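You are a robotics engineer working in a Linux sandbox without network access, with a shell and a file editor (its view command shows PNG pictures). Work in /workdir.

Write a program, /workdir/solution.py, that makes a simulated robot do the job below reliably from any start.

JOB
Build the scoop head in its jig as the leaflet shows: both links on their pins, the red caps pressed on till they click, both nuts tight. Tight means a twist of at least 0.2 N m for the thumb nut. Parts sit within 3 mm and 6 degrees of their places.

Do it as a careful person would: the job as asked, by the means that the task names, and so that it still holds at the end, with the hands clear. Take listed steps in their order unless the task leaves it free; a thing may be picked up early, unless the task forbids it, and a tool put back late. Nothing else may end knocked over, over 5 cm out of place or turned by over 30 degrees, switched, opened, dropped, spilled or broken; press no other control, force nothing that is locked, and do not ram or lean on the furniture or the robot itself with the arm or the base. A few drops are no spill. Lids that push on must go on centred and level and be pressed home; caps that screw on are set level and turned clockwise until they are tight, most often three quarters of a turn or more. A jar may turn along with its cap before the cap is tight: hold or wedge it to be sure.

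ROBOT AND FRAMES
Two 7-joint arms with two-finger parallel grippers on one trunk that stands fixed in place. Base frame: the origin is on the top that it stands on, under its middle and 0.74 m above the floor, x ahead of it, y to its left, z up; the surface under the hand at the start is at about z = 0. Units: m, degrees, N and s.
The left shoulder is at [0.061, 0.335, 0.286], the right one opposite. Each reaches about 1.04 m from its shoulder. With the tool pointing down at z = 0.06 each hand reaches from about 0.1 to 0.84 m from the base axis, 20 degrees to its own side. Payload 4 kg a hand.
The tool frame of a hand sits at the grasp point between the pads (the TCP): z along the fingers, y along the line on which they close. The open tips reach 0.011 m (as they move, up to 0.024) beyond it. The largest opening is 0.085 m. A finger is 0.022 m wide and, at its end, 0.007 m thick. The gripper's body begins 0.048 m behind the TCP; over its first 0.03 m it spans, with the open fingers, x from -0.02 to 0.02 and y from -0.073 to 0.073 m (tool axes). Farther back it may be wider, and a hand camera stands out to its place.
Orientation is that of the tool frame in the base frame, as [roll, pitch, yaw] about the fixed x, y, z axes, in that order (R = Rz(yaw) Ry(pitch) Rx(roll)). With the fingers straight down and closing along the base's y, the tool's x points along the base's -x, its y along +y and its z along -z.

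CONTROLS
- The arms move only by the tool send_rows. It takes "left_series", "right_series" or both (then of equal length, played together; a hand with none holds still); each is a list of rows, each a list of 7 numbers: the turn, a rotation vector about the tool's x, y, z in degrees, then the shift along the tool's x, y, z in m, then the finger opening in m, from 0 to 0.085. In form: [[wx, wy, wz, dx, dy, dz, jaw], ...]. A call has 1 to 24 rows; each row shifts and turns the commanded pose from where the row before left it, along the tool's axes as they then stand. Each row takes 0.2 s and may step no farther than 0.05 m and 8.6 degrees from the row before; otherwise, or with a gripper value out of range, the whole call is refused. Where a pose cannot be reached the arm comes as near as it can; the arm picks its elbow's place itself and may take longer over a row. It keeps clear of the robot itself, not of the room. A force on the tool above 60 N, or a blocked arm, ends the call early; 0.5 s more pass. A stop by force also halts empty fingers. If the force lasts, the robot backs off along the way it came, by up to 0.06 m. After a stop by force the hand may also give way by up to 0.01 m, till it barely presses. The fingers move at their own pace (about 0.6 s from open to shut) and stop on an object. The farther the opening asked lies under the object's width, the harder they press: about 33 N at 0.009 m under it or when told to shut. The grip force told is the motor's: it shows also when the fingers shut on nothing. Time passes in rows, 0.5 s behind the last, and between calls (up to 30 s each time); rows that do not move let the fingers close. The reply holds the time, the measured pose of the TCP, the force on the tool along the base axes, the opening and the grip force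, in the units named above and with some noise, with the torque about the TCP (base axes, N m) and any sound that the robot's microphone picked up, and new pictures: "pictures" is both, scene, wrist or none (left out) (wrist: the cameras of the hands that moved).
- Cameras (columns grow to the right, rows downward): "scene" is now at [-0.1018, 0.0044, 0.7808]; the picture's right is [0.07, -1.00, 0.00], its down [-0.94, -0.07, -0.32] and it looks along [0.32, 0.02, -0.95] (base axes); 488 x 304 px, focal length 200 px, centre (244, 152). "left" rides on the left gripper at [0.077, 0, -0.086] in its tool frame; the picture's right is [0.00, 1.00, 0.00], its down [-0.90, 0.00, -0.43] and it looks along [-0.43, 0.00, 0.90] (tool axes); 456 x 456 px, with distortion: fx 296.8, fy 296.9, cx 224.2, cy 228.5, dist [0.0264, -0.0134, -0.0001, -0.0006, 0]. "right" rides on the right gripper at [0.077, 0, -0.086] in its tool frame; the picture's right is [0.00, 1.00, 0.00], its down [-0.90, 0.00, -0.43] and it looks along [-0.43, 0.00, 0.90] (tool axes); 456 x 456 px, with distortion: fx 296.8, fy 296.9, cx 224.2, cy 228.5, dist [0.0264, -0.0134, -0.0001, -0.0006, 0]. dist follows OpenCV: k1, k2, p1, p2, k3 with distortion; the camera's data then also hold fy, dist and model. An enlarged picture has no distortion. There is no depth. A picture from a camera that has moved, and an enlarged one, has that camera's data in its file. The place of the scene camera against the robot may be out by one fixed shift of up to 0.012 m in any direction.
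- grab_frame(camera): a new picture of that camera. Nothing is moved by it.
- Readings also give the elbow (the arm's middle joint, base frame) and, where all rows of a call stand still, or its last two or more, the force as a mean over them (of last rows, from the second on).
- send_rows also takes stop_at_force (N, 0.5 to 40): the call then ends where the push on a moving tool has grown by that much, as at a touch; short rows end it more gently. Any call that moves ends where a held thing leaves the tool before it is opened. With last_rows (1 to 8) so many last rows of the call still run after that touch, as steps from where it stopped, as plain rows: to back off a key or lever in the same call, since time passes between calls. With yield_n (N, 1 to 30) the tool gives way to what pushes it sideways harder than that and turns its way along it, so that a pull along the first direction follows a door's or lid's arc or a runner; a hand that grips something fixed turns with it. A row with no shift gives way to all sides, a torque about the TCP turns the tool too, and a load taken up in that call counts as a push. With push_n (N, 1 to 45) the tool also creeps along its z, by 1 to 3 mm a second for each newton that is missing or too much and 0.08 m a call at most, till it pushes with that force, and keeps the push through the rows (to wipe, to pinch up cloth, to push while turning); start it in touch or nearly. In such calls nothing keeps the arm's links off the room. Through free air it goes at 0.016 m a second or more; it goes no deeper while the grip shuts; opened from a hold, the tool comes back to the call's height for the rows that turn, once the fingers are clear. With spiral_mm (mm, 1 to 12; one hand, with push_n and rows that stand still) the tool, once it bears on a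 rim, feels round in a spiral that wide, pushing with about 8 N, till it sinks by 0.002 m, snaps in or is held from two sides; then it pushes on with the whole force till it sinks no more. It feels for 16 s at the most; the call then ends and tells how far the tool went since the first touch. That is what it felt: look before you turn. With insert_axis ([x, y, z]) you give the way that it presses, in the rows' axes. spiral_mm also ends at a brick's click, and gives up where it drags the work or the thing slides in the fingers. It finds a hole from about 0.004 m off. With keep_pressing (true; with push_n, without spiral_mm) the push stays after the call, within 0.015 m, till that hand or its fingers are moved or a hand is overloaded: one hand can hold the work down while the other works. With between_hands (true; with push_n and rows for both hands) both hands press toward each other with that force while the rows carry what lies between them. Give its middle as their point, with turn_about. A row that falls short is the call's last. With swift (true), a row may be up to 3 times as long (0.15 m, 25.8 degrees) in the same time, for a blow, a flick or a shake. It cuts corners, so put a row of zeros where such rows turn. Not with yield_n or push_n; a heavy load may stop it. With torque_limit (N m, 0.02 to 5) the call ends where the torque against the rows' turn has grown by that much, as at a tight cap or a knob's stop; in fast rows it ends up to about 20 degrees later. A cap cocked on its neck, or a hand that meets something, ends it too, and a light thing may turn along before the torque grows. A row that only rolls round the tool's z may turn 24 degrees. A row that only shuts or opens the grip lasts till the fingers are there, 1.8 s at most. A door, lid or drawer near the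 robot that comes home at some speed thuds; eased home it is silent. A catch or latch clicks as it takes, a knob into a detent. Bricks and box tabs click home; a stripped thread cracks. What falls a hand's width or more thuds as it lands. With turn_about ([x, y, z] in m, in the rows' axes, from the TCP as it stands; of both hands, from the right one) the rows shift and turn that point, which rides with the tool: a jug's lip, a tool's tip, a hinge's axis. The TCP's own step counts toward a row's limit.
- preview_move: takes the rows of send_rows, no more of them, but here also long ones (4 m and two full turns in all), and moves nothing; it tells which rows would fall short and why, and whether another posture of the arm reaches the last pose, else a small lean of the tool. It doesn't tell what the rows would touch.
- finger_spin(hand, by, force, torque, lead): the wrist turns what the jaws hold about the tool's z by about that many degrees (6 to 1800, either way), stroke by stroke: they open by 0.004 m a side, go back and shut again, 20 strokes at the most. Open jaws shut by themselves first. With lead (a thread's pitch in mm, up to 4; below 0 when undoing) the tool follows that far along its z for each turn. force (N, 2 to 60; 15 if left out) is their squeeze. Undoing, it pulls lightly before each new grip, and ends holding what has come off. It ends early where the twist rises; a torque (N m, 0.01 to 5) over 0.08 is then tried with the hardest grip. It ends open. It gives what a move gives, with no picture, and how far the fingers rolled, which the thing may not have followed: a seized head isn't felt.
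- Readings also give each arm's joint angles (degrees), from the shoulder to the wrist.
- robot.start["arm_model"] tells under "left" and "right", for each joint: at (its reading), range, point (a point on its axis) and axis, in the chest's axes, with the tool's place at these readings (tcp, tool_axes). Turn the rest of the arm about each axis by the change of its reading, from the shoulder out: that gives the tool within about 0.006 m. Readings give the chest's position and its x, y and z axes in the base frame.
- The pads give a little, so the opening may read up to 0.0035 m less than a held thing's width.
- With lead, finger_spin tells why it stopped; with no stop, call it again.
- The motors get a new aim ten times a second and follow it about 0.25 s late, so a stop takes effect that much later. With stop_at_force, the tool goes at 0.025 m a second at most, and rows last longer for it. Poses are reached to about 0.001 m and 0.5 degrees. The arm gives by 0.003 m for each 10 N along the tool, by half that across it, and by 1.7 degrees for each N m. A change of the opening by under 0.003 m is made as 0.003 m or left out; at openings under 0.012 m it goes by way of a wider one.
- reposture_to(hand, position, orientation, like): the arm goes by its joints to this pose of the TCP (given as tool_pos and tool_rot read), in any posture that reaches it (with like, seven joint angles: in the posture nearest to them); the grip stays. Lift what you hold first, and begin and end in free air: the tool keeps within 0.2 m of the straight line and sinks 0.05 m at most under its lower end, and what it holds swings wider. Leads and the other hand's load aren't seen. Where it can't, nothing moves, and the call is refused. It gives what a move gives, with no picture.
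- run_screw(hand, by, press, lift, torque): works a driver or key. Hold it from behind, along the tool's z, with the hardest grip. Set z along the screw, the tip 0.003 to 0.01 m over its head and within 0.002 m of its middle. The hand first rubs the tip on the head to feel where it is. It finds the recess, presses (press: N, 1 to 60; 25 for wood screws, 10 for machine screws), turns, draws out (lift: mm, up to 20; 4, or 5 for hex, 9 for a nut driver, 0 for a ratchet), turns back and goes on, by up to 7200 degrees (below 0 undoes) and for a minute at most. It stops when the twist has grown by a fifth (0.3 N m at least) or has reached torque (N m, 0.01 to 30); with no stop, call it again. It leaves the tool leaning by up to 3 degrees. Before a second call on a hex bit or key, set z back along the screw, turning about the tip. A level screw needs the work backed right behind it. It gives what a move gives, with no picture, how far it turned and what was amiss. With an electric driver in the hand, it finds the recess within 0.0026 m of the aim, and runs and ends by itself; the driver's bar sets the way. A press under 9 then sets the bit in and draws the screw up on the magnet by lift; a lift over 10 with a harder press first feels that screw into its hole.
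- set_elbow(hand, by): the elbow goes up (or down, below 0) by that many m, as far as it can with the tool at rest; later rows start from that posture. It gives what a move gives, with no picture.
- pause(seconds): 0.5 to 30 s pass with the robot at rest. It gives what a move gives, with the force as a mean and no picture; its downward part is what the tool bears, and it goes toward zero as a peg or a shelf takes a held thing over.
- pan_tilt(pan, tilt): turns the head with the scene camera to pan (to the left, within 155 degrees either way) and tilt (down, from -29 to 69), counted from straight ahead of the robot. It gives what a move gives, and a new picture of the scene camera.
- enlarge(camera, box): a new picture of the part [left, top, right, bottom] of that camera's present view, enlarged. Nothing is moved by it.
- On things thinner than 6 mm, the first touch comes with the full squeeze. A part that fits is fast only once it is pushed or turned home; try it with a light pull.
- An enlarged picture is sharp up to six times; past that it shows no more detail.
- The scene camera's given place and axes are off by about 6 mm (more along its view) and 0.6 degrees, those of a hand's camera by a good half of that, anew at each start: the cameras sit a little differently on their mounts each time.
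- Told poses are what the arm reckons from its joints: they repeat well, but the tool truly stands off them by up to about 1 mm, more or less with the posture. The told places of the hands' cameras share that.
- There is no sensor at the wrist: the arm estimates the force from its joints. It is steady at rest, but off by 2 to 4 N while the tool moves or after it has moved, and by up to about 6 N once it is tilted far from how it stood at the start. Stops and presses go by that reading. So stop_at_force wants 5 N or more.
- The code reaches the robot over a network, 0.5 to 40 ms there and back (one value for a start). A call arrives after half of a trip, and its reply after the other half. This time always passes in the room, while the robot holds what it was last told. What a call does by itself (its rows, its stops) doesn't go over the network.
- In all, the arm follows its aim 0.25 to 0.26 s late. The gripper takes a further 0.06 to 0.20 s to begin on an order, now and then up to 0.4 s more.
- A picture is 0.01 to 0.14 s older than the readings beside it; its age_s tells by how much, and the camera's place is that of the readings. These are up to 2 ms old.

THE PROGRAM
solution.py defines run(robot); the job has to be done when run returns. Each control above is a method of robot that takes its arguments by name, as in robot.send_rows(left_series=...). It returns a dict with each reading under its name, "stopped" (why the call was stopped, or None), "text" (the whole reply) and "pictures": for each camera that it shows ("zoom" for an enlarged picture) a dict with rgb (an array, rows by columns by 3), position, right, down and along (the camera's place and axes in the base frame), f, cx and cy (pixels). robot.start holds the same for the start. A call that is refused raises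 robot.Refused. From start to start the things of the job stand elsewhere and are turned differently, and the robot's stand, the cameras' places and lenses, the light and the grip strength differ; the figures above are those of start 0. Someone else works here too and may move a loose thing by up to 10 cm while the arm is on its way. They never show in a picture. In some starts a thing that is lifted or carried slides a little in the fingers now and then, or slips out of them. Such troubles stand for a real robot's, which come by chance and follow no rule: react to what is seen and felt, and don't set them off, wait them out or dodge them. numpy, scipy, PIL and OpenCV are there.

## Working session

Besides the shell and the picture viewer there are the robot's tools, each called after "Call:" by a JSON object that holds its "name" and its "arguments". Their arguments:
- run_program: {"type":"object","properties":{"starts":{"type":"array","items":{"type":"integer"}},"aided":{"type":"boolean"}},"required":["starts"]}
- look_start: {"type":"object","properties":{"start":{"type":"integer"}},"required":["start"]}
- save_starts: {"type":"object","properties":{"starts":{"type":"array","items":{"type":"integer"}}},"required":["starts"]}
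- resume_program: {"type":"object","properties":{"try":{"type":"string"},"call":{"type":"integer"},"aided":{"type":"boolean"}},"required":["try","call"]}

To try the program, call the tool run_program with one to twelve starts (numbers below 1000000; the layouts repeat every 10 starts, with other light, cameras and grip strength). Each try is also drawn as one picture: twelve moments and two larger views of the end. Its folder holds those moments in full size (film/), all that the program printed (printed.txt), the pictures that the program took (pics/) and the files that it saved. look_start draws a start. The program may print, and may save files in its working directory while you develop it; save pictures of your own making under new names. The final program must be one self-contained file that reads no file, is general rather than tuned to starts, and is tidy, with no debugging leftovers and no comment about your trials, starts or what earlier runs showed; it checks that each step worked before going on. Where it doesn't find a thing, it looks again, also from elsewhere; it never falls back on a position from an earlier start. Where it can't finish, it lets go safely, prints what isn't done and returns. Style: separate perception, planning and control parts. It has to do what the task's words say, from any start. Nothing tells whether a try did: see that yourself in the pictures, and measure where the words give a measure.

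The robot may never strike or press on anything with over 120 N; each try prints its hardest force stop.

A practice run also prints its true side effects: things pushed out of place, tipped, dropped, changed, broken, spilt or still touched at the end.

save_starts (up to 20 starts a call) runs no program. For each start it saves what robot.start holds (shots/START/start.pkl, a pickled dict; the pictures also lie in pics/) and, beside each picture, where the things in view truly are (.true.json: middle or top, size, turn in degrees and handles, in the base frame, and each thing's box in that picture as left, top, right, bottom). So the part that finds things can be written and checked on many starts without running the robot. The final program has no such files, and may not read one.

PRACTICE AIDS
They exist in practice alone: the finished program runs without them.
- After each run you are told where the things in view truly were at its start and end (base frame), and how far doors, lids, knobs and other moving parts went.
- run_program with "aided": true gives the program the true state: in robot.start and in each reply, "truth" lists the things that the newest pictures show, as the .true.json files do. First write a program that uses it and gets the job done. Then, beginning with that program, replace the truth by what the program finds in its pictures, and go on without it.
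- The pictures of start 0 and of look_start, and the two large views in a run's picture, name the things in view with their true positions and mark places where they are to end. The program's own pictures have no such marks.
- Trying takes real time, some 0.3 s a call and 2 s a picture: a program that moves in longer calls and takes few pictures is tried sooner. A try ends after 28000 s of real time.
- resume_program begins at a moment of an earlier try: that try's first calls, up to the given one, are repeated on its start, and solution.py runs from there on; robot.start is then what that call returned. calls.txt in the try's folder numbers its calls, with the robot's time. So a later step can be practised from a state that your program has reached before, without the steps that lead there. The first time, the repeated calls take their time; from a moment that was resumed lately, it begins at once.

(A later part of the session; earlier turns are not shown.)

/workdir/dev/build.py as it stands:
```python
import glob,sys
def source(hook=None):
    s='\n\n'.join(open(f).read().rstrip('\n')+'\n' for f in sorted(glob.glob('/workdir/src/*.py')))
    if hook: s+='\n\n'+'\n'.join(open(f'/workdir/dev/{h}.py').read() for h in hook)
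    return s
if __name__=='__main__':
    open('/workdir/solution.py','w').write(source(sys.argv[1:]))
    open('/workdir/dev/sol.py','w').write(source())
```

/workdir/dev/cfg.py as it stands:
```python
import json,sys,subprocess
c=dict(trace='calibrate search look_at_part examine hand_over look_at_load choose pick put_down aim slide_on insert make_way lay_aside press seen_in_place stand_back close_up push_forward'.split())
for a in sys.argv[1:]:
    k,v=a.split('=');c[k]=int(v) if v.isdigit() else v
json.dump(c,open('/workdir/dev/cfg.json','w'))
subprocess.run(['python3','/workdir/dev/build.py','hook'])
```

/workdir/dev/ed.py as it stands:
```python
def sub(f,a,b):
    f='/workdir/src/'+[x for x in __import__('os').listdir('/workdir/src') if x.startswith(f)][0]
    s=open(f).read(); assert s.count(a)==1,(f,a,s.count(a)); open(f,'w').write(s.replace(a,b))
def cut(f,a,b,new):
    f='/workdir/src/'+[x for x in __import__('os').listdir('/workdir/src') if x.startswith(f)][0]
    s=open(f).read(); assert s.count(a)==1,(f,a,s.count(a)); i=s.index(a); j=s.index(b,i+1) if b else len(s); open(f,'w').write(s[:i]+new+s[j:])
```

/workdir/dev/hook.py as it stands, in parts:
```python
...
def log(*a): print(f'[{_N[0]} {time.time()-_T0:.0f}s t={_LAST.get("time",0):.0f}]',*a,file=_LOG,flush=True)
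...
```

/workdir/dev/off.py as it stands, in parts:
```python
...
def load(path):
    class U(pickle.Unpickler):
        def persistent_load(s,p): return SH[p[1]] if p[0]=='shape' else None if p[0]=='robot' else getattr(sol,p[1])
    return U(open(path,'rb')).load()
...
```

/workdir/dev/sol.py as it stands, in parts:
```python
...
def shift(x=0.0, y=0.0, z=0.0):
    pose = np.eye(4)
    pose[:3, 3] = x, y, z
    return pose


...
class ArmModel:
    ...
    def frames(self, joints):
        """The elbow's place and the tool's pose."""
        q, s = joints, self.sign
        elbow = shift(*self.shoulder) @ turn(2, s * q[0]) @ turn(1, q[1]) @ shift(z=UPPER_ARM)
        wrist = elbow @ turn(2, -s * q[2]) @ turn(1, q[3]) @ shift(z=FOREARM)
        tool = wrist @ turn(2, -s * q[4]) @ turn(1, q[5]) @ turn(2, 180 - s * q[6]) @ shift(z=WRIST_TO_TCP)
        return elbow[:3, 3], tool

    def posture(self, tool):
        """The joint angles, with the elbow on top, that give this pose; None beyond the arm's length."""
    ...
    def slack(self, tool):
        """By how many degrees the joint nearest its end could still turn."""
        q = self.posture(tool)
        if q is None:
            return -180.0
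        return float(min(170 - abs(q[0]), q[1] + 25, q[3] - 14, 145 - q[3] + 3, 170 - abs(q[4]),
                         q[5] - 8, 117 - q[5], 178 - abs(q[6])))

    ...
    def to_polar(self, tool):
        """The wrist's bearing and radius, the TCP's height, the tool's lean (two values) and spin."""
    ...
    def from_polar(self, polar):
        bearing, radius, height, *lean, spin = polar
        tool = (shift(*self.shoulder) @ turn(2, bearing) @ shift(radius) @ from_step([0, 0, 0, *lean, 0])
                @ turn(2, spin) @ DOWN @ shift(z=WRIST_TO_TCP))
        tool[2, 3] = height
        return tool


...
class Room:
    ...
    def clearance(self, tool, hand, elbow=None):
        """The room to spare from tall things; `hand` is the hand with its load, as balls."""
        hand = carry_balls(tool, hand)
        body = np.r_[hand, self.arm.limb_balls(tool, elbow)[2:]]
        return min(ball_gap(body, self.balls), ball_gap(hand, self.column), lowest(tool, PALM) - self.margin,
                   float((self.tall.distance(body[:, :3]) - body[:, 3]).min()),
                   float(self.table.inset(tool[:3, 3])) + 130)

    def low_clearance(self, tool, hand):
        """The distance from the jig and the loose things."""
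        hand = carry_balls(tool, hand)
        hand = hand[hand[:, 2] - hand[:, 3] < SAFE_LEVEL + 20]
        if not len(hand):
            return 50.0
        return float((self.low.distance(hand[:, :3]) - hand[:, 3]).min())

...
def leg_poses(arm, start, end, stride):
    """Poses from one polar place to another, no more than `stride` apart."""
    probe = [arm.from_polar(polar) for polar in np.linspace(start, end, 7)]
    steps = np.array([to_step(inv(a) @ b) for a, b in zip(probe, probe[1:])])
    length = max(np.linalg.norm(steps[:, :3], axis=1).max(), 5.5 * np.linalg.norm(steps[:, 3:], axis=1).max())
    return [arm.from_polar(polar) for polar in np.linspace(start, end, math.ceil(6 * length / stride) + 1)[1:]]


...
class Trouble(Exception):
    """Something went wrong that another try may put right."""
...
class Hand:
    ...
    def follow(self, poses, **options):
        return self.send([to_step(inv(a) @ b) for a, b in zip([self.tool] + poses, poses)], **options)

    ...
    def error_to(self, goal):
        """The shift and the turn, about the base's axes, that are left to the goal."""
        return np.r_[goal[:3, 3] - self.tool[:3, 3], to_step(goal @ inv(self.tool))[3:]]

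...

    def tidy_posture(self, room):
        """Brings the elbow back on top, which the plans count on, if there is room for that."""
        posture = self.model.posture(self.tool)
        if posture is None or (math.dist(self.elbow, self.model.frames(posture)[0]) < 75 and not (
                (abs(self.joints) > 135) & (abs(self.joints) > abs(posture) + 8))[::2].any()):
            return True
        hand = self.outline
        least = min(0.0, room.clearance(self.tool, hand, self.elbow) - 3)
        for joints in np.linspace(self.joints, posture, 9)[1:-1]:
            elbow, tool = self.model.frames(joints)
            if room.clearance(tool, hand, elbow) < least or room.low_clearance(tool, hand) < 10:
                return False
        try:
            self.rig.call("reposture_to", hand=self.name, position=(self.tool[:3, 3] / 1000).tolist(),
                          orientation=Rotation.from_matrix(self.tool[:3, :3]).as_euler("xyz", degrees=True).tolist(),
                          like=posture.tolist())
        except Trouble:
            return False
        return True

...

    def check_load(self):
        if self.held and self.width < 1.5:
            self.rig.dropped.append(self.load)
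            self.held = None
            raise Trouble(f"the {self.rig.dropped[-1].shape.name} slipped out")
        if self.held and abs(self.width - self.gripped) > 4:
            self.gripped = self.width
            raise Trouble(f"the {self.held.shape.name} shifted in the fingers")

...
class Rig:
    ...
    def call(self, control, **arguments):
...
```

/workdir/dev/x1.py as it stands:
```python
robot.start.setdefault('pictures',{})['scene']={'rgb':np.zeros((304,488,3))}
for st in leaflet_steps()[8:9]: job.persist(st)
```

```bash
cd /workdir; grep "  \. " runs/043_start81/log.txt | awk -F'[[ ]' '$2>=446 && $2<=467' | cut -c1-520; grep -n "class ArmModel" -A150 src/40_kinematics.py
```

```text
[447 636s t=545]   . send_rows l 1  [350.5 329.9 260.1] [-180.    0.   90.] w 40.0 F [-0.4 -0.5  0.3] | left joints allow a turn about the tool's z of: [260.0, -80.0]
[448 637s t=546]   . send_rows r 4  [  51.8 -187.1  168. ] [133.7 -54.1  25.8] w 26.0 F [-1.5  1.7 -1. ] | right joints allow a turn about the tool's z of: [80.0, -90.0]
[449 638s t=548]   . send_rows r 4  [ 126.1 -173.4  132.9] [-179.9  -62.2   -3.9] w 25.7 F [-1.5 -0.1  0.3] | right joints allow a turn about the tool's z of: [40.0, -100.0]
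[450 648s t=566]   . reposture_to r   [ 125.9 -173.2  132.9] [-179.   -62.1   -4.9] w 26.0 F [ 0.9  1.  -0.2] | 
[451 650s t=568]   . send_rows r 5  [ 126.4 -174.6   45.1] [179.9 -62.2  -3.5] w 26.0 F [ 1.  -0.3  0.6] | right joints allow a turn about the tool's z of: [360.0, -10.0]
[452 650s t=568]   . send_rows r 1  [ 110.3 -174.1   46.4] [180.  -62.1  -4. ] w 26.0 F [ 1.1 -0.1  0.9] | right joints allow a turn about the tool's z of: [360.0, -10.0]
[453 651s t=569]   . pause r  {'seconds': 0.5} [ 110.2 -174.6   46.2] [180.  -62.1  -4.1] w 25.7 F [ 1.1 -0.3  0.3] | 
[455 652s t=570]   . send_rows r 1  [ 110.2 -174.6   46.2] [180.  -62.1  -4.1] w 25.7 F [ 1.1 -0.3  0.4] | right joints allow a turn about the tool's z of: [360.0, -10.0]
[456 654s t=572]   . send_rows r 5 {'stop_at_force': 8} [ 110.  -174.4   23.9] [179.9 -62.1  -4. ] w 25.7 F [2.4 0.5 1.9] | right joints allow a turn about the tool's z of: [360.0, -20.0]
[457 654s t=572]   . send_rows r 1  [ 110.  -174.4   23.9] [179.9 -62.1  -4. ] w 13.9 F [2.4 0.4 1.9] | right joints allow a turn about the tool's z of: [360.0, -20.0]
[458 656s t=574]   . send_rows r 3  [ 110.4 -174.2   32.3] [180.  -62.1  -4.1] w 13.9 F [ 1.6  0.8 -0.3] | right joints allow a turn about the tool's z of: [360.0, -20.0]
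[459 656s t=574]   . send_rows r 1  [ 123.3 -181.8   32.5] [179.9 -62.1  -3.9] w 13.9 F [-0.1  1.2 -0.4] | right joints allow a turn about the tool's z of: [360.0, -20.0]
[460 659s t=576]   . send_rows r 7  [ 123.7 -182.2  135.5] [179.9 -62.   -4. ] w 13.9 F [ 0.6  0.7 -0.7] | right joints allow a turn about the tool's z of: [360.0, 0.0]
[461 660s t=578]   . reposture_to r   [ 123.5 -182.1  135.7] [-180.   -62.1   -4. ] w 13.9 F [ 0.1  0.9 -0.2] | 
[462 661s t=578]   . send_rows r 1  [ 123.5 -182.1  138.2] [-180.   -62.    -4.1] w 13.9 F [ 0.5  1.4 -0.3] | right joints allow a turn about the tool's z of: [360.0, -10.0]
[463 664s t=581]   . send_rows r 11  [  53.  -223.8  138.6] [141.1 -21.6  48.5] w 13.9 F [-0.2  1.4 -0.1] | right hand out of reach, approached as far as the arm can: row 9 (row 9: the arm would meet the robot's body; short by 0.005 m and 3.0 degrees) right joints allow a turn about the tool's z of: [360.0, 0.0]
[464 665s t=582]   . send_rows r 1  [  53.  -223.4  141.8] [141.2 -21.6  48.4] w 13.9 F [-0.5  0.5 -0.5] | right joints allow a turn about the tool's z of: [360.0, 0.0]
[465 667s t=583]   . send_rows r 13  [  59.3 -224.7  141.3] [140.1 -10.5  49.6] w 13.9 F [-0.8  0.4  0.4] | right hand out of reach, approached as far as the arm can: row 3 (row 3: the arm would meet the robot's body; short by 0.003 m and 6.0 degrees) right joints allow a turn about the tool's z of: [360.0, 0.0]
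[466 668s t=584]   . send_rows r 1  [  59.2 -224.6  141.4] [140.1 -10.5  49.5] w 13.9 F [-0.8  0.4  0.3] | right hand out of reach, approached as far as the arm can: row 1 (row 1: the arm would meet the robot's body; short by 0.034 m and 0.0 degrees) right joints allow a turn about the tool's z of: [360.0, 0.0]
[467 669s t=585]   . send_rows r 1  [  59.2 -224.6  141.3] [140.1 -10.5  49.5] w 13.9 F [-0.8  0.4  0.4] | right hand out of reach, approached as far as the arm can: row 1 (row 1: the arm would meet the robot's body; short by 0.034 m and 0.0 degrees) right joints allow a turn about the tool's z of: [360.0, 0.0]
8:class ArmModel:
9-    """An arm's joints and outline, good to about a centimetre."""
10-
11-    def __init__(self, name, shoulder):
12-        self.name, self.shoulder = name, np.asarray(shoulder, float)
13-        self.sign = 1 if name == "right" else -1
14-        foot = self.shoulder * (1, 1, 0)
15-        self.column = np.r_[beads(foot, foot + (0, 0, 200), 47, 8), beads(foot - (30, 0, 0), foot - (30, 0, -80), 36),
16-                            [(*self.shoulder, 70)]]
17-
18-    def frames(self, joints):
19-        """The elbow's place and the tool's pose."""
20-        q, s = joints, self.sign
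21-        elbow = shift(*self.shoulder) @ turn(2, s * q[0]) @ turn(1, q[1]) @ shift(z=UPPER_ARM)
22-        wrist = elbow @ turn(2, -s * q[2]) @ turn(1, q[3]) @ shift(z=FOREARM)
23-        tool = wrist @ turn(2, -s * q[4]) @ turn(1, q[5]) @ turn(2, 180 - s * q[6]) @ shift(z=WRIST_TO_TCP)
24-        return elbow[:3, 3], tool
25-
26-    def posture(self, tool):
27-        """The joint angles, with the elbow on top, that give this pose; None beyond the arm's length."""
28-        x, y, z = tool[:3, 3] - WRIST_TO_TCP * tool[:3, 2] - self.shoulder
29-        span = math.sqrt(x * x + y * y + z * z)
30-        if not 130 < span < UPPER_ARM + FOREARM:
31-            return None
32-        azimuth = math.degrees(math.atan2(y, x))
33-        lift = math.acos((UPPER_ARM ** 2 + span ** 2 - FOREARM ** 2) / (2 * UPPER_ARM * span))
34-        upper = math.degrees(math.atan2(math.hypot(x, y), z) - lift)
35-        bend = math.degrees(math.acos((span ** 2 - UPPER_ARM ** 2 - FOREARM ** 2) / (2 * UPPER_ARM * FOREARM)))
36-        w = turn(1, -upper - bend) @ turn(2, -azimuth) @ tool @ turn(2, 180)
37-        wrist = np.degrees([math.atan2(w[1, 2], w[0, 2]), math.acos(np.clip(w[2, 2], -1, 1)),
38-                            math.atan2(w[2, 1], -w[2, 0])])
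39-        s = self.sign
40-        return np.array([s * azimuth, upper, 0.0, bend, -s * wrist[0], wrist[1], -s * wrist[2]])
41-
42-    def slack(self, tool):
43-        """By how many degrees the joint nearest its end could still turn."""
44-        q = self.posture(tool)
45-        if q is None:
46-            return -180.0
47-        return float(min(170 - abs(q[0]), q[1] + 25, q[3] - 14, 145 - q[3] + 3, 170 - abs(q[4]),
48-                         q[5] - 8, 117 - q[5], 178 - abs(q[6])))
49-
50-    def limb_balls(self, tool, elbow=None):
51-        """The upper arm and the forearm."""
52-        if elbow is None:
53-            elbow = self.frames(self.posture(tool))[0]
54-        wrist = tool[:3, 3] - WRIST_TO_TCP * tool[:3, 2]
55-        return np.r_[beads(self.shoulder, elbow, 56, 9)[1:], [(*elbow, 68)], beads(elbow, wrist, 52, 7)]
56-
57-    def body(self, tool, hand, elbow=None):
58-        """The limbs and the hand, given as balls in the tool frame."""
59-        return np.r_[self.limb_balls(tool, elbow), carry_balls(tool, hand)]
60-
61-    def to_polar(self, tool):
62-        """The wrist's bearing and radius, the TCP's height, the tool's lean (two values) and spin."""
63-        x, y, _ = tool[:3, 3] - WRIST_TO_TCP * tool[:3, 2] - self.shoulder
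64-        bearing = math.degrees(math.atan2(y, x))
65-        local = turn(2, -bearing) @ tool @ DOWN
66-        axis = np.array([-local[1, 2], local[0, 2]])
67-        lean = axis / max(np.hypot(*axis), 1e-9) * lean_of(local)
68-        spin = yaw_of(from_step([0, 0, 0, *-lean, 0]) @ local)
69-        return np.array([bearing, math.hypot(x, y), tool[2, 3], *lean, spin])
70-
71-    def from_polar(self, polar):
72-        bearing, radius, height, *lean, spin = polar
73-        tool = (shift(*self.shoulder) @ turn(2, bearing) @ shift(radius) @ from_step([0, 0, 0, *lean, 0])
74-                @ turn(2, spin) @ DOWN @ shift(z=WRIST_TO_TCP))
75-        tool[2, 3] = height
76-        return tool
77-
78-
79-def hand_balls(opening):
80-    return np.r_[finger_balls(opening), PALM]
81-
82-
83-def bulk(hand):
84-    """A coarser and wider outline of a hand."""
85-    return np.r_[hand[::7], PALM] + (0, 0, 0, 8)
```

```bash
cd /workdir; sed -n 85,260p src/40_kinematics.py; sed -n 1,182p src/50_planning.py
```

```text
    return np.r_[hand[::7], PALM] + (0, 0, 0, 8)
SAFE_LEVEL = 112.0      # above the jig and all loose things
SAFE_INSET = 200.0      # from the table's edge, so that a part that falls stays on it
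WIDE_MARGIN, NARROW_MARGIN = 16.0, 5.0


class Room:
    """What one arm has to keep clear of, and by what margin."""

    def __init__(self, arm, scene, other_arm, margin, leave_out=()):
        self.arm, self.table, self.misses, self.margin = arm, scene.table, scene.misses, margin
        self.balls = np.r_[MAST + (0, 0, 0, 0.6 * margin), HEAD, other_arm + (0, 0, 0, margin)]
        self.column = arm.column + (0, 0, 0, 0.7 * margin)
        self.tall = Solids()
        if scene.leaflet:
            behind = carry(inv(scene.table.pose), carry(scene.leaflet.pose, (0, 1000, 0)))
            side = abs(behind[:2]).argmax()
            facing = turn(2, 90 * side + (0 if behind[side] > 0 else 180))
            wall = Solids.prism(rectangle(scene.table.half[side] + 5, 3000, -3000, 3000), -1000, 3000)
            self.tall = scene.leaflet.solids.grown(margin) + wall.moved(scene.table.pose @ facing)
        self.low = solids_of([thing for thing in scene.loose if thing not in leave_out] + scene.assembly())

    def clearance(self, tool, hand, elbow=None):
        """The room to spare from tall things; `hand` is the hand with its load, as balls."""
        hand = carry_balls(tool, hand)
        body = np.r_[hand, self.arm.limb_balls(tool, elbow)[2:]]
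        return min(ball_gap(body, self.balls), ball_gap(hand, self.column), lowest(tool, PALM) - self.margin,
                   float((self.tall.distance(body[:, :3]) - body[:, 3]).min()),
                   float(self.table.inset(tool[:3, 3])) + 130)

    def low_clearance(self, tool, hand):
        """The distance from the jig and the loose things."""
        hand = carry_balls(tool, hand)
        hand = hand[hand[:, 2] - hand[:, 3] < SAFE_LEVEL + 20]
        if not len(hand):
            return 50.0
        return float((self.low.distance(hand[:, :3]) - hand[:, 3]).min())

    def ease(self, tool, hand):
        """Above 0 where the arm can take this pose; the more the better."""
        slack = self.arm.slack(tool)
        return slack if slack < 0 else min(slack, self.clearance(tool, hand))

    def groping_ease(self, tool, hand):
        """The same for a hand that feels its way: at a pinch, its fingertips may brush against things."""
        allowance = (self.margin == NARROW_MARGIN) * (NARROW_MARGIN + 4)
        return self.ease(tool, hand - np.outer(hand[:, 2] > -15, (0, 0, 0, allowance)))


def lowest(tool, balls):
    return float((carry(tool, balls[:, :3])[:, 2] - balls[:, 3]).min())


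def lifted(tool, hand, level=SAFE_LEVEL):
    """The pose, raised until the hand and its load are above that level."""
    return raised(tool, max(0.0, level - lowest(tool, hand)))


def leg_poses(arm, start, end, stride):
    """Poses from one polar place to another, no more than `stride` apart."""
    probe = [arm.from_polar(polar) for polar in np.linspace(start, end, 7)]
    steps = np.array([to_step(inv(a) @ b) for a, b in zip(probe, probe[1:])])
    length = max(np.linalg.norm(steps[:, :3], axis=1).max(), 5.5 * np.linalg.norm(steps[:, 3:], axis=1).max())
    return [arm.from_polar(polar) for polar in np.linspace(start, end, math.ceil(6 * length / stride) + 1)[1:]]


class Router:
    """Finds clear ways through the air from one pose to another. Its stops are polar places."""

    def __init__(self, room, start, goal, hand, inset):
        self.room, self.hand = room, hand
        self.least_inset = min(inset, *room.table.inset([start[:3, 3], goal[:3, 3]]) - 15)
        self.start, self.goal = room.arm.to_polar(start), room.arm.to_polar(goal)
        self.least = min(0.0, room.ease(start, hand) - 1)
        self.least_low = min(10.0, room.low_clearance(start, hand) - 1, room.low_clearance(goal, hand) - 1)
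        self.verdicts = {}

    def free(self, pose):
        return (self.room.table.inset(pose[:3, 3]) >= self.least_inset and self.room.ease(pose, self.hand) >= self.least
                and self.room.low_clearance(pose, self.hand) >= self.least_low)

    def clear(self, here, there):
        key = here.tobytes(), there.tobytes()
        if key not in self.verdicts:
            poses = leg_poses(self.room.arm, here, there, 20)[::-1]
            self.verdicts[key] = all(map(self.free, poses[::4] + poses[2::4] + poses[1::2]))
        return self.verdicts[key]

    def plain_stops(self):
        """The direct way, then ways up, round at some radius, and down."""
        a, b = self.start, self.goal
        yield [a, b]
        for height, radius, turn_first in itertools.product((0, 175, 230, 330), (None, 275, 400, 560), (0, 1)):
            up, over = a.copy(), b.copy()
            up[2] = over[2] = max(height, a[2], b[2])
            attitude = (over if turn_first else up)[3:]
            yield [a, up, np.r_[up[0], radius or up[1], up[2], attitude],
                   np.r_[over[0], radius or over[1], up[2], attitude], over, b]

    def winding_stops(self):
        """Ways by random places, joined up from both ends."""
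        random = np.random.default_rng(0)
        ends = np.array([self.start, self.goal])
        trees = [[[end]] for end in ends]
        for _ in range(250):
            blend = ends[0] + (ends[1] - ends[0]) * np.clip(random.uniform(-0.3, 1.3, 6), 0, 1)
            spot = blend + random.normal(0, 1, 6) * (12, 70, 0, 5, 5, 35) + (0, 0, random.uniform(0, 330), 0, 0, 0)
            if random.random() < 0.4:
                spot[1], spot[3:5] = random.uniform(170, 330), 0
            if abs(spot[5]) > 178 or not self.free(self.room.arm.from_polar(spot)):
                continue
            links = [next((path for path in sorted(tree, key=lambda path: np.linalg.norm(
                (path[-1] - spot) * (6, 1, 1, 5, 5, 2)) + 100 * len(path))[:3] if self.clear(path[-1], spot)), None)
                for tree in trees]
            if all(links):
                yield links[0] + [spot] + links[1][::-1]
                return
            for tree, link in zip(trees, links):
                tree += [link + [spot]] if link else []

    def legs(self, thorough):
        if self.free(self.room.arm.from_polar(self.goal)):
            for stops in itertools.chain(self.plain_stops(), self.winding_stops() if thorough else ()):
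                legs = [(here, there) for here, there in zip(stops, stops[1:]) if abs(here - there).max() > 0.01]
                if all(self.clear(*leg) for leg in legs):
                    return legs
        return None


def find_route(room, start, goal, hand, loaded, thorough=True):
    """A clear way through the air as a list of legs, each a list of poses; or None.

    A load is carried slowly and, if that can be done, well inside the table's edge.
    """
    for inset in (SAFE_INSET, 80, -np.inf) if loaded else [-np.inf]:
        legs = Router(room, start, goal, hand, inset).legs(thorough and inset < 0)
        if legs is not None:
            return [leg_poses(room.arm, *leg, 35 if loaded else 45) for leg in legs]
    return None


def way_up(room, start, hand):
    """A pose beside this one and a pose in free air above that, clear of anything overhead; or None."""
    least = min(0.0, room.groping_ease(start, hand) - 1)
    for aside in np.concatenate([[(0, 0)]] + [circle(0, 0, reach, 12) for reach in (15, 30, 50, 80, 120)]):
        out = shift(*aside) @ start
        top = lifted(out, hand)
        slide = [shift(*aside * share) @ start for share in (0.2, 0.4, 0.6, 0.8, 1) if aside.any()]
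        climb = [raised(out, by) for by in np.linspace(0, top[2, 3] - out[2, 3], 7)]
        if (room.ease(top, hand) > 0 and all(room.groping_ease(pose, hand) >= least for pose in climb + slide)
                and all(room.low_clearance(pose, hand) > 2 for pose in slide + climb * bool(slide))):
            return out, top
    return None


# ---- how to hold a part, and where to take it -------------------------------


@dataclass(eq=False)
class Hold:
    """A way to hold a part."""
    pose: np.ndarray    # of the tool, in the part's frame
    width: float
    cost: float
    rest: np.ndarray    # of the part on the table, when it is let go


LEANS = [0] + [sign * lean for lean in (15, 25, 35, 45, 55, 62) for sign in (1, -1)]
HANDOVER_PLAY, STAND_OFF = 16.0, shift(z=-70)


def pinch(point, yaw, lean, rise, width):
    """The tool's pose with a point between the pads, `rise` above their lowest corner."""
    tip = tip_reach(width)
    x, z = 0.0, tip - rise
    if lean:
        # The middle of the level line across the pad.
        s, c = math.sin(math.radians(abs(lean))), math.cos(math.radians(lean))
        along_tip = min(2 * PAD_HALF_WIDTH, rise / s)
        x, z = np.sign(lean) * (PAD_HALF_WIDTH - along_tip / 2), tip - (2 * rise - along_tip * s) / c / 2
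    return shift(*point) @ turn(2, yaw) @ turn(1, lean) @ DOWN @ shift(-x, 0, -z)
```

View /workdir/runs/043_start81/film.png

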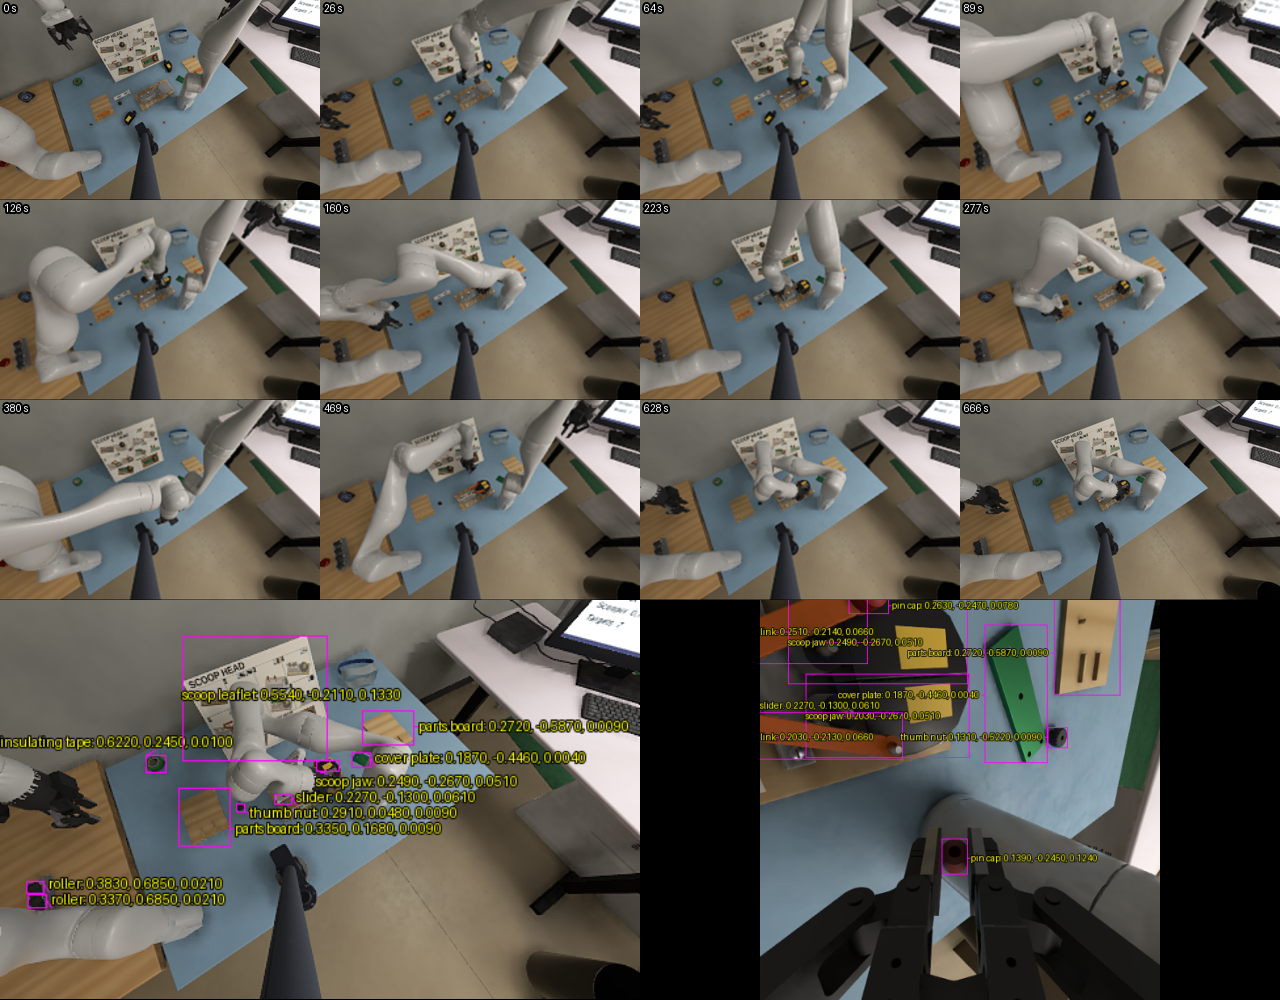

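```bash
cd /workdir/dev; cat > _v.py <<'E'
from off import *
import re
job=load('/workdir/runs/043_start81/st/0469_job_right_cap.pkl');h=job.rig.hands[1]
print('now',h.joints,h.model.posture(h.tool),h.elbow,h.model.frames(h.model.posture(h.tool))[0])
room=job.room(h,as_if_alone=True)
for l in open('/workdir/runs/043_start81/log.txt'):
    m=re.match(r'\[(\d+) .*\. (\w+) r .*?\[([-\d. ]+)\] \[([-\d. ]+)\] w',l)
    if m and 438<=int(m[1])<=466:
        T=shift(*map(float,m[3].split()));T[:3,:3]=Rotation.from_euler('xyz',list(map(float,m[4].split())),degrees=True).as_matrix()
        print(m[1],m[2],h.model.posture(T),'polar',h.model.to_polar(T),'slack',round(h.model.slack(T)),'clear',round(room.clearance(T,h.outline)))
st=pickle.load(open('/workdir/shots/0/start.pkl','rb'));print(st['arm_model']['right']['range'])
E
python3 _v.py
```

```text
now [  85.1   83.3 -104.4  136.    34.8  106.3  175.3] [131.8  23.5   0.  137.5  15.2  59.2 -98.7] [109.   85.  341.1] [ -51.7 -204.9  671.9]
438 send_rows [ 76.8  14.3   0.  132.7   5.5  52.5   9.1] polar [ 76.8 274.9 139.1  -4.5  19.4  13.2] slack 15 clear 76
439 send_rows [156.7  14.8   0.  132.4   5.4  52.8   9.3] polar [156.7 277.8 138.6  -4.4  19.8  13.4] slack 13 clear 85
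440 send_rows [156.8  27.    0.  129.4  15.9  63.1 -83.2] polar [156.8 317.  138.3 -15.3  37.8 -70.9] slack 13 clear 66
441 send_rows [ 156.8   43.3    0.   123.9   23.    73.5 -174.1] polar [ 156.8  358.3  139.5  -26.2   56.  -154.7] slack 4 clear 73
442 reposture_to [ 156.8   43.3    0.   123.9   23.1   73.5 -173.9] polar [ 156.8  358.5  139.4  -26.4   55.9 -154.3] slack 4 clear 74
443 send_rows [ 156.8   44.7    0.   123.6   22.9   73.  -174.9] polar [ 156.8  360.   133.2  -26.2   56.4 -155.2] slack 3 clear 74
444 pause [ 156.8   44.6    0.   123.6   22.9   72.9 -174.9] polar [ 156.8  359.9  133.3  -26.1   56.3 -155.2] slack 3 clear 74
448 send_rows [ 134.2   42.8    0.   120.7   17.8   81.7 -146.9] polar [ 134.2  375.1  168.   -21.9   62.4 -133. ] slack 27 clear 27
449 send_rows [139.8  43.5   0.  139.9  37.5  59.4 177.6] polar [ 139.8  270.8  132.9  -36.9   50.1 -143.7] slack 0 clear 37
450 reposture_to [139.8  43.4   0.  139.9  37.5  59.4 177.1] polar [ 139.8  270.9  132.9  -36.9   50.  -144.1] slack 1 clear 37
451 send_rows [140.1  61.4   0.  137.2  44.7  48.  165.4] polar [ 140.1  269.4   45.1  -36.8   50.2 -143.7] slack 11 clear 31
452 send_rows [141.8  60.3   0.  134.9  40.4  50.  168.9] polar [ 141.8  283.    46.4  -34.9   51.4 -145.8] slack 9 clear 32
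453 pause [141.8  60.3   0.  134.9  40.3  49.9 168.9] polar [ 141.8  283.1   46.2  -34.8   51.4 -145.9] slack 9 clear 32
455 send_rows [141.8  60.3   0.  134.9  40.3  49.9 168.9] polar [ 141.8  283.1   46.2  -34.8   51.4 -145.9] slack 9 clear 32
456 send_rows [141.8  64.4   0.  133.4  41.8  48.  166.7] polar [ 141.8  283.4   23.9  -34.8   51.4 -145.9] slack 11 clear 10
457 send_rows [141.8  64.4   0.  133.4  41.8  48.  166.7] polar [ 141.8  283.4   23.9  -34.8   51.4 -145.9] slack 11 clear 10
458 send_rows [141.7  62.9   0.  134.   41.4  48.7 167.5] polar [ 141.7  283.2   32.3  -34.9   51.4 -145.8] slack 11 clear 18
459 send_rows [141.4  63.8   0.  136.6  44.   46.2 164.2] polar [ 141.4  268.1   32.5  -35.3   51.1 -145.3] slack 11 clear 18
460 send_rows [141.3  42.8   0.  140.5  35.7  59.2 177.8] polar [ 141.3  267.6  135.5  -35.2   51.  -145.3] slack 0 clear 29
461 reposture_to [141.4  42.9   0.  140.5  35.7  59.3 177.8] polar [ 141.4  267.7  135.7  -35.3   51.1 -145.4] slack 0 clear 29
462 send_rows [141.3  42.2   0.  140.5  35.5  59.7 178.2] polar [ 141.3  267.8  138.2  -35.2   51.  -145.4] slack 0 clear 29
463 send_rows [ 141.4   25.9    0.   138.1   17.3   58.8 -115.4] polar [ 141.4  270.3  138.6  -16.1   40.6 -100.6] slack 10 clear 16
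464 send_rows [ 141.3   25.2    0.   138.    17.2   59.5 -115.1] polar [ 141.3  270.2  141.8  -16.1   40.5 -100.6] slack 10 clear 15
465 send_rows [131.8  23.5   0.  137.6  15.2  59.1 -98.6] polar [131.8 269.7 141.3 -14.1  38.5 -86. ] slack 10 clear 17
466 send_rows [131.8  23.5   0.  137.5  15.2  59.2 -98.6] polar [131.8 270.  141.4 -14.1  38.6 -86.1] slack 10 clear 17
[[-175.0, 175.0], [-126.0, 126.0], [-175.0, 175.0], [2.0, 145.0], [-175.0, 175.0], [-117.0, 117.0], [-175.0, 175.0]]
```

```bash
cd /workdir/dev; cat > _e.py <<'E'
from ed import *
sub('40','''        if q is None:
            return -180.0
        return float''','''        if q is None:
            return -180.0
        if abs(q[6]) > 90 and abs(q[6] - self.sign * self.to_polar(tool)[5]) > 180:
            q[6] = 360 - abs(q[6])      # a hand that is spun towards this pose would have to pass the joint's end
        return float''')
sub('50','''            poses = leg_poses(self.room.arm, here, there, 20)[::-1]
            self.verdicts[key] = all(map(self.free, poses[::4] + poses[2::4] + poses[1::2]))
''','''            poses = leg_poses(self.room.arm, here, there, 20)[::-1]
            self.verdicts[key] = (all(map(self.free, poses[::4] + poses[2::4] + poses[1::2]))
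                                  and self.room.arm.smooth(poses + [self.room.arm.from_polar(here)]))
''')
sub('40','''    def limb_balls(self''','''    def smooth(self, poses):
        """Whether the arm can go through these poses without a joint's passing its end."""
        postures = [q for q in map(self.posture, poses) if q is not None]
        return all(abs(a - b).max() < 120 for a, b in zip(postures, postures[1:]))

    def limb_balls(self''')
cut('60','    def tidy_posture','    def check_load','''    def reposture(self, goal, posture, room):
        """Goes by the joints to a pose in a given posture. Returns whether there was room for that."""
        hand = self.outline
        least = min(0.0, room.clearance(self.tool, hand, self.elbow) - 3)
        for joints in np.linspace(self.joints, posture, 9)[1:-1]:
            elbow, tool = self.model.frames(joints)
            if room.clearance(tool, hand, elbow) < least or room.low_clearance(tool, hand) < 10:
                return False
        try:
            self.rig.call("reposture_to", hand=self.name, position=(goal[:3, 3] / 1000).tolist(),
                          orientation=Rotation.from_matrix(goal[:3, :3]).as_euler("xyz", degrees=True).tolist(),
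                          like=posture.tolist())
        except Trouble:
            return False
        return True

    def tidy_posture(self, room):
        """Brings the elbow back on top, which the plans count on. Returns whether it is there."""
        posture = self.model.posture(self.tool)
        if posture is None or (math.dist(self.elbow, self.model.frames(posture)[0]) < 75 and not (
                (abs(self.joints) > 135) & (abs(self.joints) > abs(posture) + 8))[::2].any()):
            return True
        return self.reposture(self.tool, posture, room)

    def fly(self, route, room):
        """Follows a route through the air and checks that it got there. An arm that gets stuck goes back."""
        self.waiting = False
        for leg in route:
            for part in np.array_split(np.arange(len(leg)), math.ceil(len(leg) / 14)):
                before, goal = (self.tool, self.joints), leg[part[-1]]
                reply = self.follow([leg[i] for i in part])
                self.check_load()
                error = self.error_to(goal)
                if reply["stopped"] or np.linalg.norm(error[:3]) > 8 or np.linalg.norm(error[3:]) > 3:
                    if not self.tidy_posture(room):
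                        self.reposture(*before, room)
                    raise Trouble(f"the {self.name} arm fell short on its way")
                self.tidy_posture(room)

''')
E
python3 _e.py; python3 build.py; cat >> _v.py <<'E'
for s,a in ARMS.items():
    T=a.from_polar(np.array([20*a.sign,400,130,0,0,100.]));print(s,a.posture(T),a.sign)
E
python3 _v.py | cut -c1-150; cd ..; grep -l "fell short" runs/03*/log.txt runs/02*/log.txt
```

```text
now [  85.1   83.3 -104.4  136.    34.8  106.3  175.3] [131.8  23.5   0.  137.5  15.2  59.2 -98.7] [109.   85.  341.1] [ -51.7 -204.9  671.9]
438 send_rows [ 76.8  14.3   0.  132.7   5.5  52.5   9.1] polar [ 76.8 274.9 139.1  -4.5  19.4  13.2] slack 15 clear 76
439 send_rows [156.7  14.8   0.  132.4   5.4  52.8   9.3] polar [156.7 277.8 138.6  -4.4  19.8  13.4] slack 13 clear 85
440 send_rows [156.8  27.    0.  129.4  15.9  63.1 -83.2] polar [156.8 317.  138.3 -15.3  37.8 -70.9] slack 13 clear 66
441 send_rows [ 156.8   43.3    0.   123.9   23.    73.5 -174.1] polar [ 156.8  358.3  139.5  -26.2   56.  -154.7] slack 4 clear 73
442 reposture_to [ 156.8   43.3    0.   123.9   23.1   73.5 -173.9] polar [ 156.8  358.5  139.4  -26.4   55.9 -154.3] slack 4 clear 74
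443 send_rows [ 156.8   44.7    0.   123.6   22.9   73.  -174.9] polar [ 156.8  360.   133.2  -26.2   56.4 -155.2] slack 3 clear 74
444 pause [ 156.8   44.6    0.   123.6   22.9   72.9 -174.9] polar [ 156.8  359.9  133.3  -26.1   56.3 -155.2] slack 3 clear 74
448 send_rows [ 134.2   42.8    0.   120.7   17.8   81.7 -146.9] polar [ 134.2  375.1  168.   -21.9   62.4 -133. ] slack 27 clear 27
449 send_rows [139.8  43.5   0.  139.9  37.5  59.4 177.6] polar [ 139.8  270.8  132.9  -36.9   50.1 -143.7] slack -4 clear 37
450 reposture_to [139.8  43.4   0.  139.9  37.5  59.4 177.1] polar [ 139.8  270.9  132.9  -36.9   50.  -144.1] slack -5 clear 37
451 send_rows [140.1  61.4   0.  137.2  44.7  48.  165.4] polar [ 140.1  269.4   45.1  -36.8   50.2 -143.7] slack -17 clear 31
452 send_rows [141.8  60.3   0.  134.9  40.4  50.  168.9] polar [ 141.8  283.    46.4  -34.9   51.4 -145.8] slack -13 clear 32
453 pause [141.8  60.3   0.  134.9  40.3  49.9 168.9] polar [ 141.8  283.1   46.2  -34.8   51.4 -145.9] slack -13 clear 32
455 send_rows [141.8  60.3   0.  134.9  40.3  49.9 168.9] polar [ 141.8  283.1   46.2  -34.8   51.4 -145.9] slack -13 clear 32
456 send_rows [141.8  64.4   0.  133.4  41.8  48.  166.7] polar [ 141.8  283.4   23.9  -34.8   51.4 -145.9] slack -15 clear 10
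457 send_rows [141.8  64.4   0.  133.4  41.8  48.  166.7] polar [ 141.8  283.4   23.9  -34.8   51.4 -145.9] slack -15 clear 10
458 send_rows [141.7  62.9   0.  134.   41.4  48.7 167.5] polar [ 141.7  283.2   32.3  -34.9   51.4 -145.8] slack -15 clear 18
459 send_rows [141.4  63.8   0.  136.6  44.   46.2 164.2] polar [ 141.4  268.1   32.5  -35.3   51.1 -145.3] slack -18 clear 18
460 send_rows [141.3  42.8   0.  140.5  35.7  59.2 177.8] polar [ 141.3  267.6  135.5  -35.2   51.  -145.3] slack -4 clear 29
461 reposture_to [141.4  42.9   0.  140.5  35.7  59.3 177.8] polar [ 141.4  267.7  135.7  -35.3   51.1 -145.4] slack -4 clear 29
462 send_rows [141.3  42.2   0.  140.5  35.5  59.7 178.2] polar [ 141.3  267.8  138.2  -35.2   51.  -145.4] slack -4 clear 29
463 send_rows [ 141.4   25.9    0.   138.1   17.3   58.8 -115.4] polar [ 141.4  270.3  138.6  -16.1   40.6 -100.6] slack 10 clear 16
464 send_rows [ 141.3   25.2    0.   138.    17.2   59.5 -115.1] polar [ 141.3  270.2  141.8  -16.1   40.5 -100.6] slack 10 clear 15
465 send_rows [131.8  23.5   0.  137.6  15.2  59.1 -98.6] polar [131.8 269.7 141.3 -14.1  38.5 -86. ] slack 10 clear 17
466 send_rows [131.8  23.5   0.  137.5  15.2  59.2 -98.6] polar [131.8 270.  141.4 -14.1  38.6 -86.1] slack 10 clear 17
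[[-175.0, 175.0], [-126.0, 126.0], [-175.0, 175.0], [2.0, 145.0], [-175.0, 175.0], [-117.0, 117.0], [-175.0, 175.0]]
left [  20.    25.6    0.   110.4    0.    44.  -100. ] -1
right [ 20.   25.6   0.  110.4  -0.   44.  100. ] 1
runs/031_start60/log.txt
runs/037_start87/log.txt
runs/029_start52/log.txt
```

```bash
cd /workdir; for r in 037_start87 031_start60 029_start52; do grep -B3 "fell short" runs/$r/log.txt | cut -c1-330 | head -9; echo; done; python3 dev/cfg.py resume=/workdir/runs/037_start81/st/0403_job_right_cap.pkl exec=/workdir/dev/x1.py
```

```text
[324 493s t=389]   . send_rows l 3  [ 229.1 -160.   260.2] [-179.9    0.8   89.8] w 32.8 F [ 0.2 -0.7  0.5] | left joints allow a turn about the tool's z of: [360.0, -50.0]
[325 495s t=390]   . send_rows l 6  [149.6  68.1 259.8] [-179.9    1.    89.7] w 32.8 F [1.  1.1 0.3] | left joints allow a turn about the tool's z of: [360.0, -10.0]
[326 496s t=392]   . send_rows l 9  [-31.2  67.3 260.5] [-179.4    0.5   51.9] w 32.8 F [1.5 0.2 0.2] | left hand out of reach, approached as far as the arm can: row 5 (row 5: the arm would meet the robot's body; short by 0.003 m and 1.0 degrees) left joints allow a turn about the tool's z of: [40.0, -10.0]
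[326 496s t=392]   !! Trouble the left arm fell short on its way

[160 329s t=207]   . send_rows l 4  [ -9.9 723.4 340.2] [180.   -0.2   9.9] w 17.6 F [ 3.4 -1.2 -0.1] | left joints allow a turn about the tool's z of: [80.0, -320.0]
[160 329s t=207]   make_way -> True 2.2s
[161 330s t=208]   . send_rows r 10  [218.8 275.2 152. ] [141.2  -1.  179.2] w 24.4 F [-1.2 -1.   1.9] | right hand out of reach, approached as far as the arm can: row 1 (row 1: joint 7 at its end (1 is at the shoulder); short by 0.013 m and 6.0 degrees) right joints allow a turn about the tool's z of: [0.0, -360.0]
[161 330s t=208]   !! Trouble the right arm fell short on its way

[560 1021s t=795]   choose -> left cap at (27.4,104.5,6.7 yaw -0.0 lean 92.1) grasp (4.3,104.6,22.7 yaw -0.1 lean 118.0) open 26.0 merit -24 direct False onward False rest 0 goal (154.4,203.9,4.6 yaw 15.0 lean 0.0) 2.1s
[560 1021s t=795] pick left  
[561 1025s t=799]   . send_rows l 6  [ 17.9 112.9 133.5] [-179.3  -58.8   -0.6] w 25.5 F [-1.1  0.1  1.3] | left hand out of reach, approached as far as the arm can: row 6 (row 6: joint 1, 2 at its end (1 is at the shoulder); short by 0.001 m and 3.0 degrees) left joints allow a turn about the tool's z of: [210.0, -140.0]
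[561 1025s t=799]   !! Trouble the left arm fell short on its way
```

Call:
{"name": "resume_program", "arguments": {"try": "037_start81", "call": 403}}

```text
start 81: the program ran to its end; ended at 3159 s after 2104 calls; force stops 0; side effects: none; picture: runs/044_start81/film.png
truly, at the start (base frame, m): scoop jaw middle [0.166, 0.031, 0.029], turned -156.0 degrees; link middle [0.278, 0.171, 0.019], turned -93.0 degrees; scoop jaw middle [0.372, -0.411, 0.029], turned -93.0 degrees; bush middle [0.337, -0.637, 0.018], turned -8.0 degrees; link middle [0.215, -0.586, 0.019], turned -91.0 degrees; slider middle [0.343, 0.007, 0.009], turned -2.0 degrees; cover plate middle [0.187, -0.446, 0.004], turned -65.0 degrees; thumb nut middle [0.291, 0.048, 0.009], turned 79.0 degrees; pin cap middle [0.139, -0.594, 0.007], turned 149.0 degrees; thumb nut middle [0.131, -0.522, 0.009], turned -133.0 degrees; parts board middle [0.272, -0.587, 0.009], turned -91.0 degrees; scoop leaflet middle [0.554, -0.211, 0.133], turned -93.0 degrees; parts board middle [0.335, 0.168, 0.009], turned -93.0 degrees
truly, at the end (base frame, m): scoop jaw middle [0.203, -0.267, 0.051], turned -1.0 degrees; bush middle [0.227, -0.15, 0.062], turned 141.0 degrees; link middle [0.251, -0.214, 0.066], turned -70.0 degrees; scoop jaw middle [0.249, -0.267, 0.051], turned -2.0 degrees; bush middle [0.227, -0.1, 0.062], turned 86.0 degrees; link middle [0.203, -0.213, 0.066], turned -110.0 degrees; slider middle [0.227, -0.13, 0.061], turned 0.0 degrees; cover plate middle [0.187, -0.446, 0.004], turned -65.0 degrees; thumb nut middle [0.291, 0.048, 0.009], turned 79.0 degrees; pin cap middle [0.125, -0.176, 0.007], turned 119.0 degrees; parts board middle [0.335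, 0.168, 0.009], turned -93.0 degrees; insulating tape middle [0.622, 0.245, 0.01], turned -90.0 degrees; scoop leaflet middle [0.554, -0.211, 0.133], turned -93.0 degrees; roller middle [0.337, 0.685, 0.021], turned -90.0 degrees; roller middle [0.383, 0.685, 0.021], turned -90.0 degrees; roller cradle middle [0.315, 0.685, 0.012], turned -90.0 degrees
right cap: no way was found to take the cap
right cap: no way was found to take the cap
right cap: no way was found to take the cap
right cap: no way was found to take the cap
right cap: no way was found to take the cap
right cap: no way was found to take the cap
right cap: no way was found to take the cap
right cap: no way was found to take the cap
right cap: no way was found to take the cap
right cap: no way was found to take the cap
right cap: no way was found to take the cap
right cap: no way was found to take the cap
right cap: no way was found to take the cap
right cap: no way was found to take the cap
Traceback (most recent call last):
  File "solution.py", line 3140, in run
    if CFG.get('exec'): exec(open(CFG['exec']).read(),{**_G,'job':job,'robot':robot})
                        ~~~~^^^^^^^^^^^^^^^^^^^^^^^^^^^^^^^^^^^^^^^^^^^^^^^^^^^^^^^^^
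  File "<string>", line 2, in <module>
  File "solution.py", line 2946, in persist
    raise GiveUp(f"the {step.name} could not be put in")
<run_path>.GiveUp: the right cap could not be put in

calls 2507 real 3137 sim 3159.1
```

```bash
cd /workdir; grep -v "  \. \|update\|  fit \|make_way\|calibrate" runs/044_start81/log.txt | cut -c1-250 | head -70
```

```text
[403 1s t=0] === STEP right cap
[403 1s t=0] search jig
[403 1s t=0] search cap
[419 9s t=0]   suspects 419 0.4 s ['[ 126. -176.    6.] 176']
[419 9s t=0] examine right 
[426 26s t=510]     fit_fallen cap [426] (124.9,-175.6,14.9 yaw 68.0 lean 179.9) d [  -1.07    0.04    7.67 -149.2  -100.63    0.07] sup 1.0
[431 36s t=517]     fit_fallen cap [431, 426] (125.0,-175.7,14.9 yaw -128.6 lean 179.7) d [   0.11   -0.09    7.64   78.01 -162.04    0.41] sup 1.0
[436 46s t=523]     fit_fallen cap [436, 431, 426] (125.0,-175.6,14.7 yaw 51.4 lean 179.4) d [ -0.02   0.16   7.37 161.74  77.87   0.65] sup 1.0
[436 46s t=523] choose  (20.6,-36.8,70.0 yaw 0.0 lean 0.0)
[436 47s t=523]   !! Trouble no way was found to take the cap
[436 47s t=523] === STEP right cap
[436 47s t=523] search jig
[436 47s t=523] search cap
[452 54s t=523]   suspects 452 0.0 s []
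[455 58s t=530]   suspects 455 0.0 s []
[462 67s t=540]   suspects 462 0.0 s []
[470 81s t=553]   suspects 470 0.0 s []
[478 97s t=569]   suspects 478 0.0 s []
[482 104s t=577]   suspects 482 0.0 s []
[487 113s t=585]   suspects 487 0.0 s []
[491 120s t=592]   suspects 491 0.0 s []
[496 130s t=601]   suspects 496 0.0 s []
[512 137s t=601]   suspects 512 0.0 s []
[517 149s t=612]   suspects 517 0.0 s []
[521 157s t=618]   suspects 521 0.0 s []
[525 163s t=624]   suspects 525 0.0 s []
[530 171s t=632]   suspects 530 0.0 s []
[534 178s t=638]   suspects 534 0.0 s []
[538 184s t=645]   suspects 538 0.0 s []
[543 194s t=654]   suspects 543 0.0 s []
[547 201s t=660]   suspects 547 0.0 s []
[570 226s t=678]   suspects 570 0.0 s []
[575 236s t=689]   suspects 575 0.4 s ['[ 124. -174.    9.] 34']
[575 236s t=689] examine right 
[583 250s t=707]     fit_fallen cap [583] (125.0,-175.5,14.6 yaw -0.1 lean 179.8) d [  1.44  -4.83   7.85 179.99  -0.13  -0.24] sup 1.0
[590 263s t=721]     fit_fallen cap [590, 583] (124.8,-175.7,15.0 yaw -50.0 lean 179.7) d [ -0.16  -0.16   8.04 162.96 -75.99  -0.3 ] sup 1.0
[596 273s t=730]     fit_fallen cap [596, 590, 583] (124.8,-175.6,14.9 yaw 141.8 lean 179.7) d [   0.06    0.06    7.49  -58.84 -169.92    0.46] sup 1.0
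[596 273s t=730] choose  (20.6,-36.8,70.0 yaw 0.0 lean 0.0)
[596 274s t=730]   !! Trouble no way was found to take the cap
[596 274s t=730] === STEP right cap
[596 274s t=730] search jig
[596 274s t=730] search cap
[612 282s t=730]   suspects 612 0.0 s []
[619 298s t=749]   suspects 619 0.0 s []
[623 306s t=756]   suspects 623 0.0 s []
[627 314s t=762]   suspects 627 0.0 s []
[631 322s t=769]   suspects 631 0.0 s []
[634 329s t=774]   suspects 634 0.0 s []
[650 336s t=774]   suspects 650 0.0 s []
[658 353s t=789]   suspects 658 0.0 s []
[664 369s t=802]   suspects 664 0.0 s []
[670 379s t=812]   suspects 670 0.0 s []
[677 396s t=826]   suspects 677 0.0 s []
[681 405s t=834]   suspects 681 0.0 s []
[688 424s t=850]   suspects 688 0.0 s []
[693 435s t=860]   suspects 693 0.0 s []
[701 453s t=876]   suspects 701 0.0 s []
[717 460s t=876]   suspects 717 0.4 s ['[ 126. -176.    6.] 175']
[717 460s t=876] examine right 
[724 472s t=889]     fit_fallen cap [724] (124.9,-175.8,14.5 yaw 127.3 lean 179.8) d [  -1.04   -0.22    7.27  -79.91 -161.2     0.35] sup 1.0
[728 478s t=893]     fit_fallen cap [728, 724] (125.0,-175.6,14.5 yaw -118.1 lean 179.5) d [  0.12   0.2    7.6  -92.47 154.09  -0.71] sup 1.0
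[732 485s t=897]     fit_fallen cap [732, 728, 724] (125.0,-175.7,14.5 yaw 52.6 lean 179.5) d [ -0.01   0.     7.62 161.04  79.51   0.39] sup 1.0
[732 485s t=897] choose  (20.6,-36.8,70.0 yaw 0.0 lean 0.0)
[732 486s t=897]   !! Trouble no way was found to take the cap
[732 486s t=897] stand_back
[751 499s t=907] === STEP right cap
[751 499s t=907] search jig
[751 499s t=907] search cap
[767 505s t=907]   suspects 767 0.0 s []
[771 511s t=916]   suspects 771 0.0 s []
```

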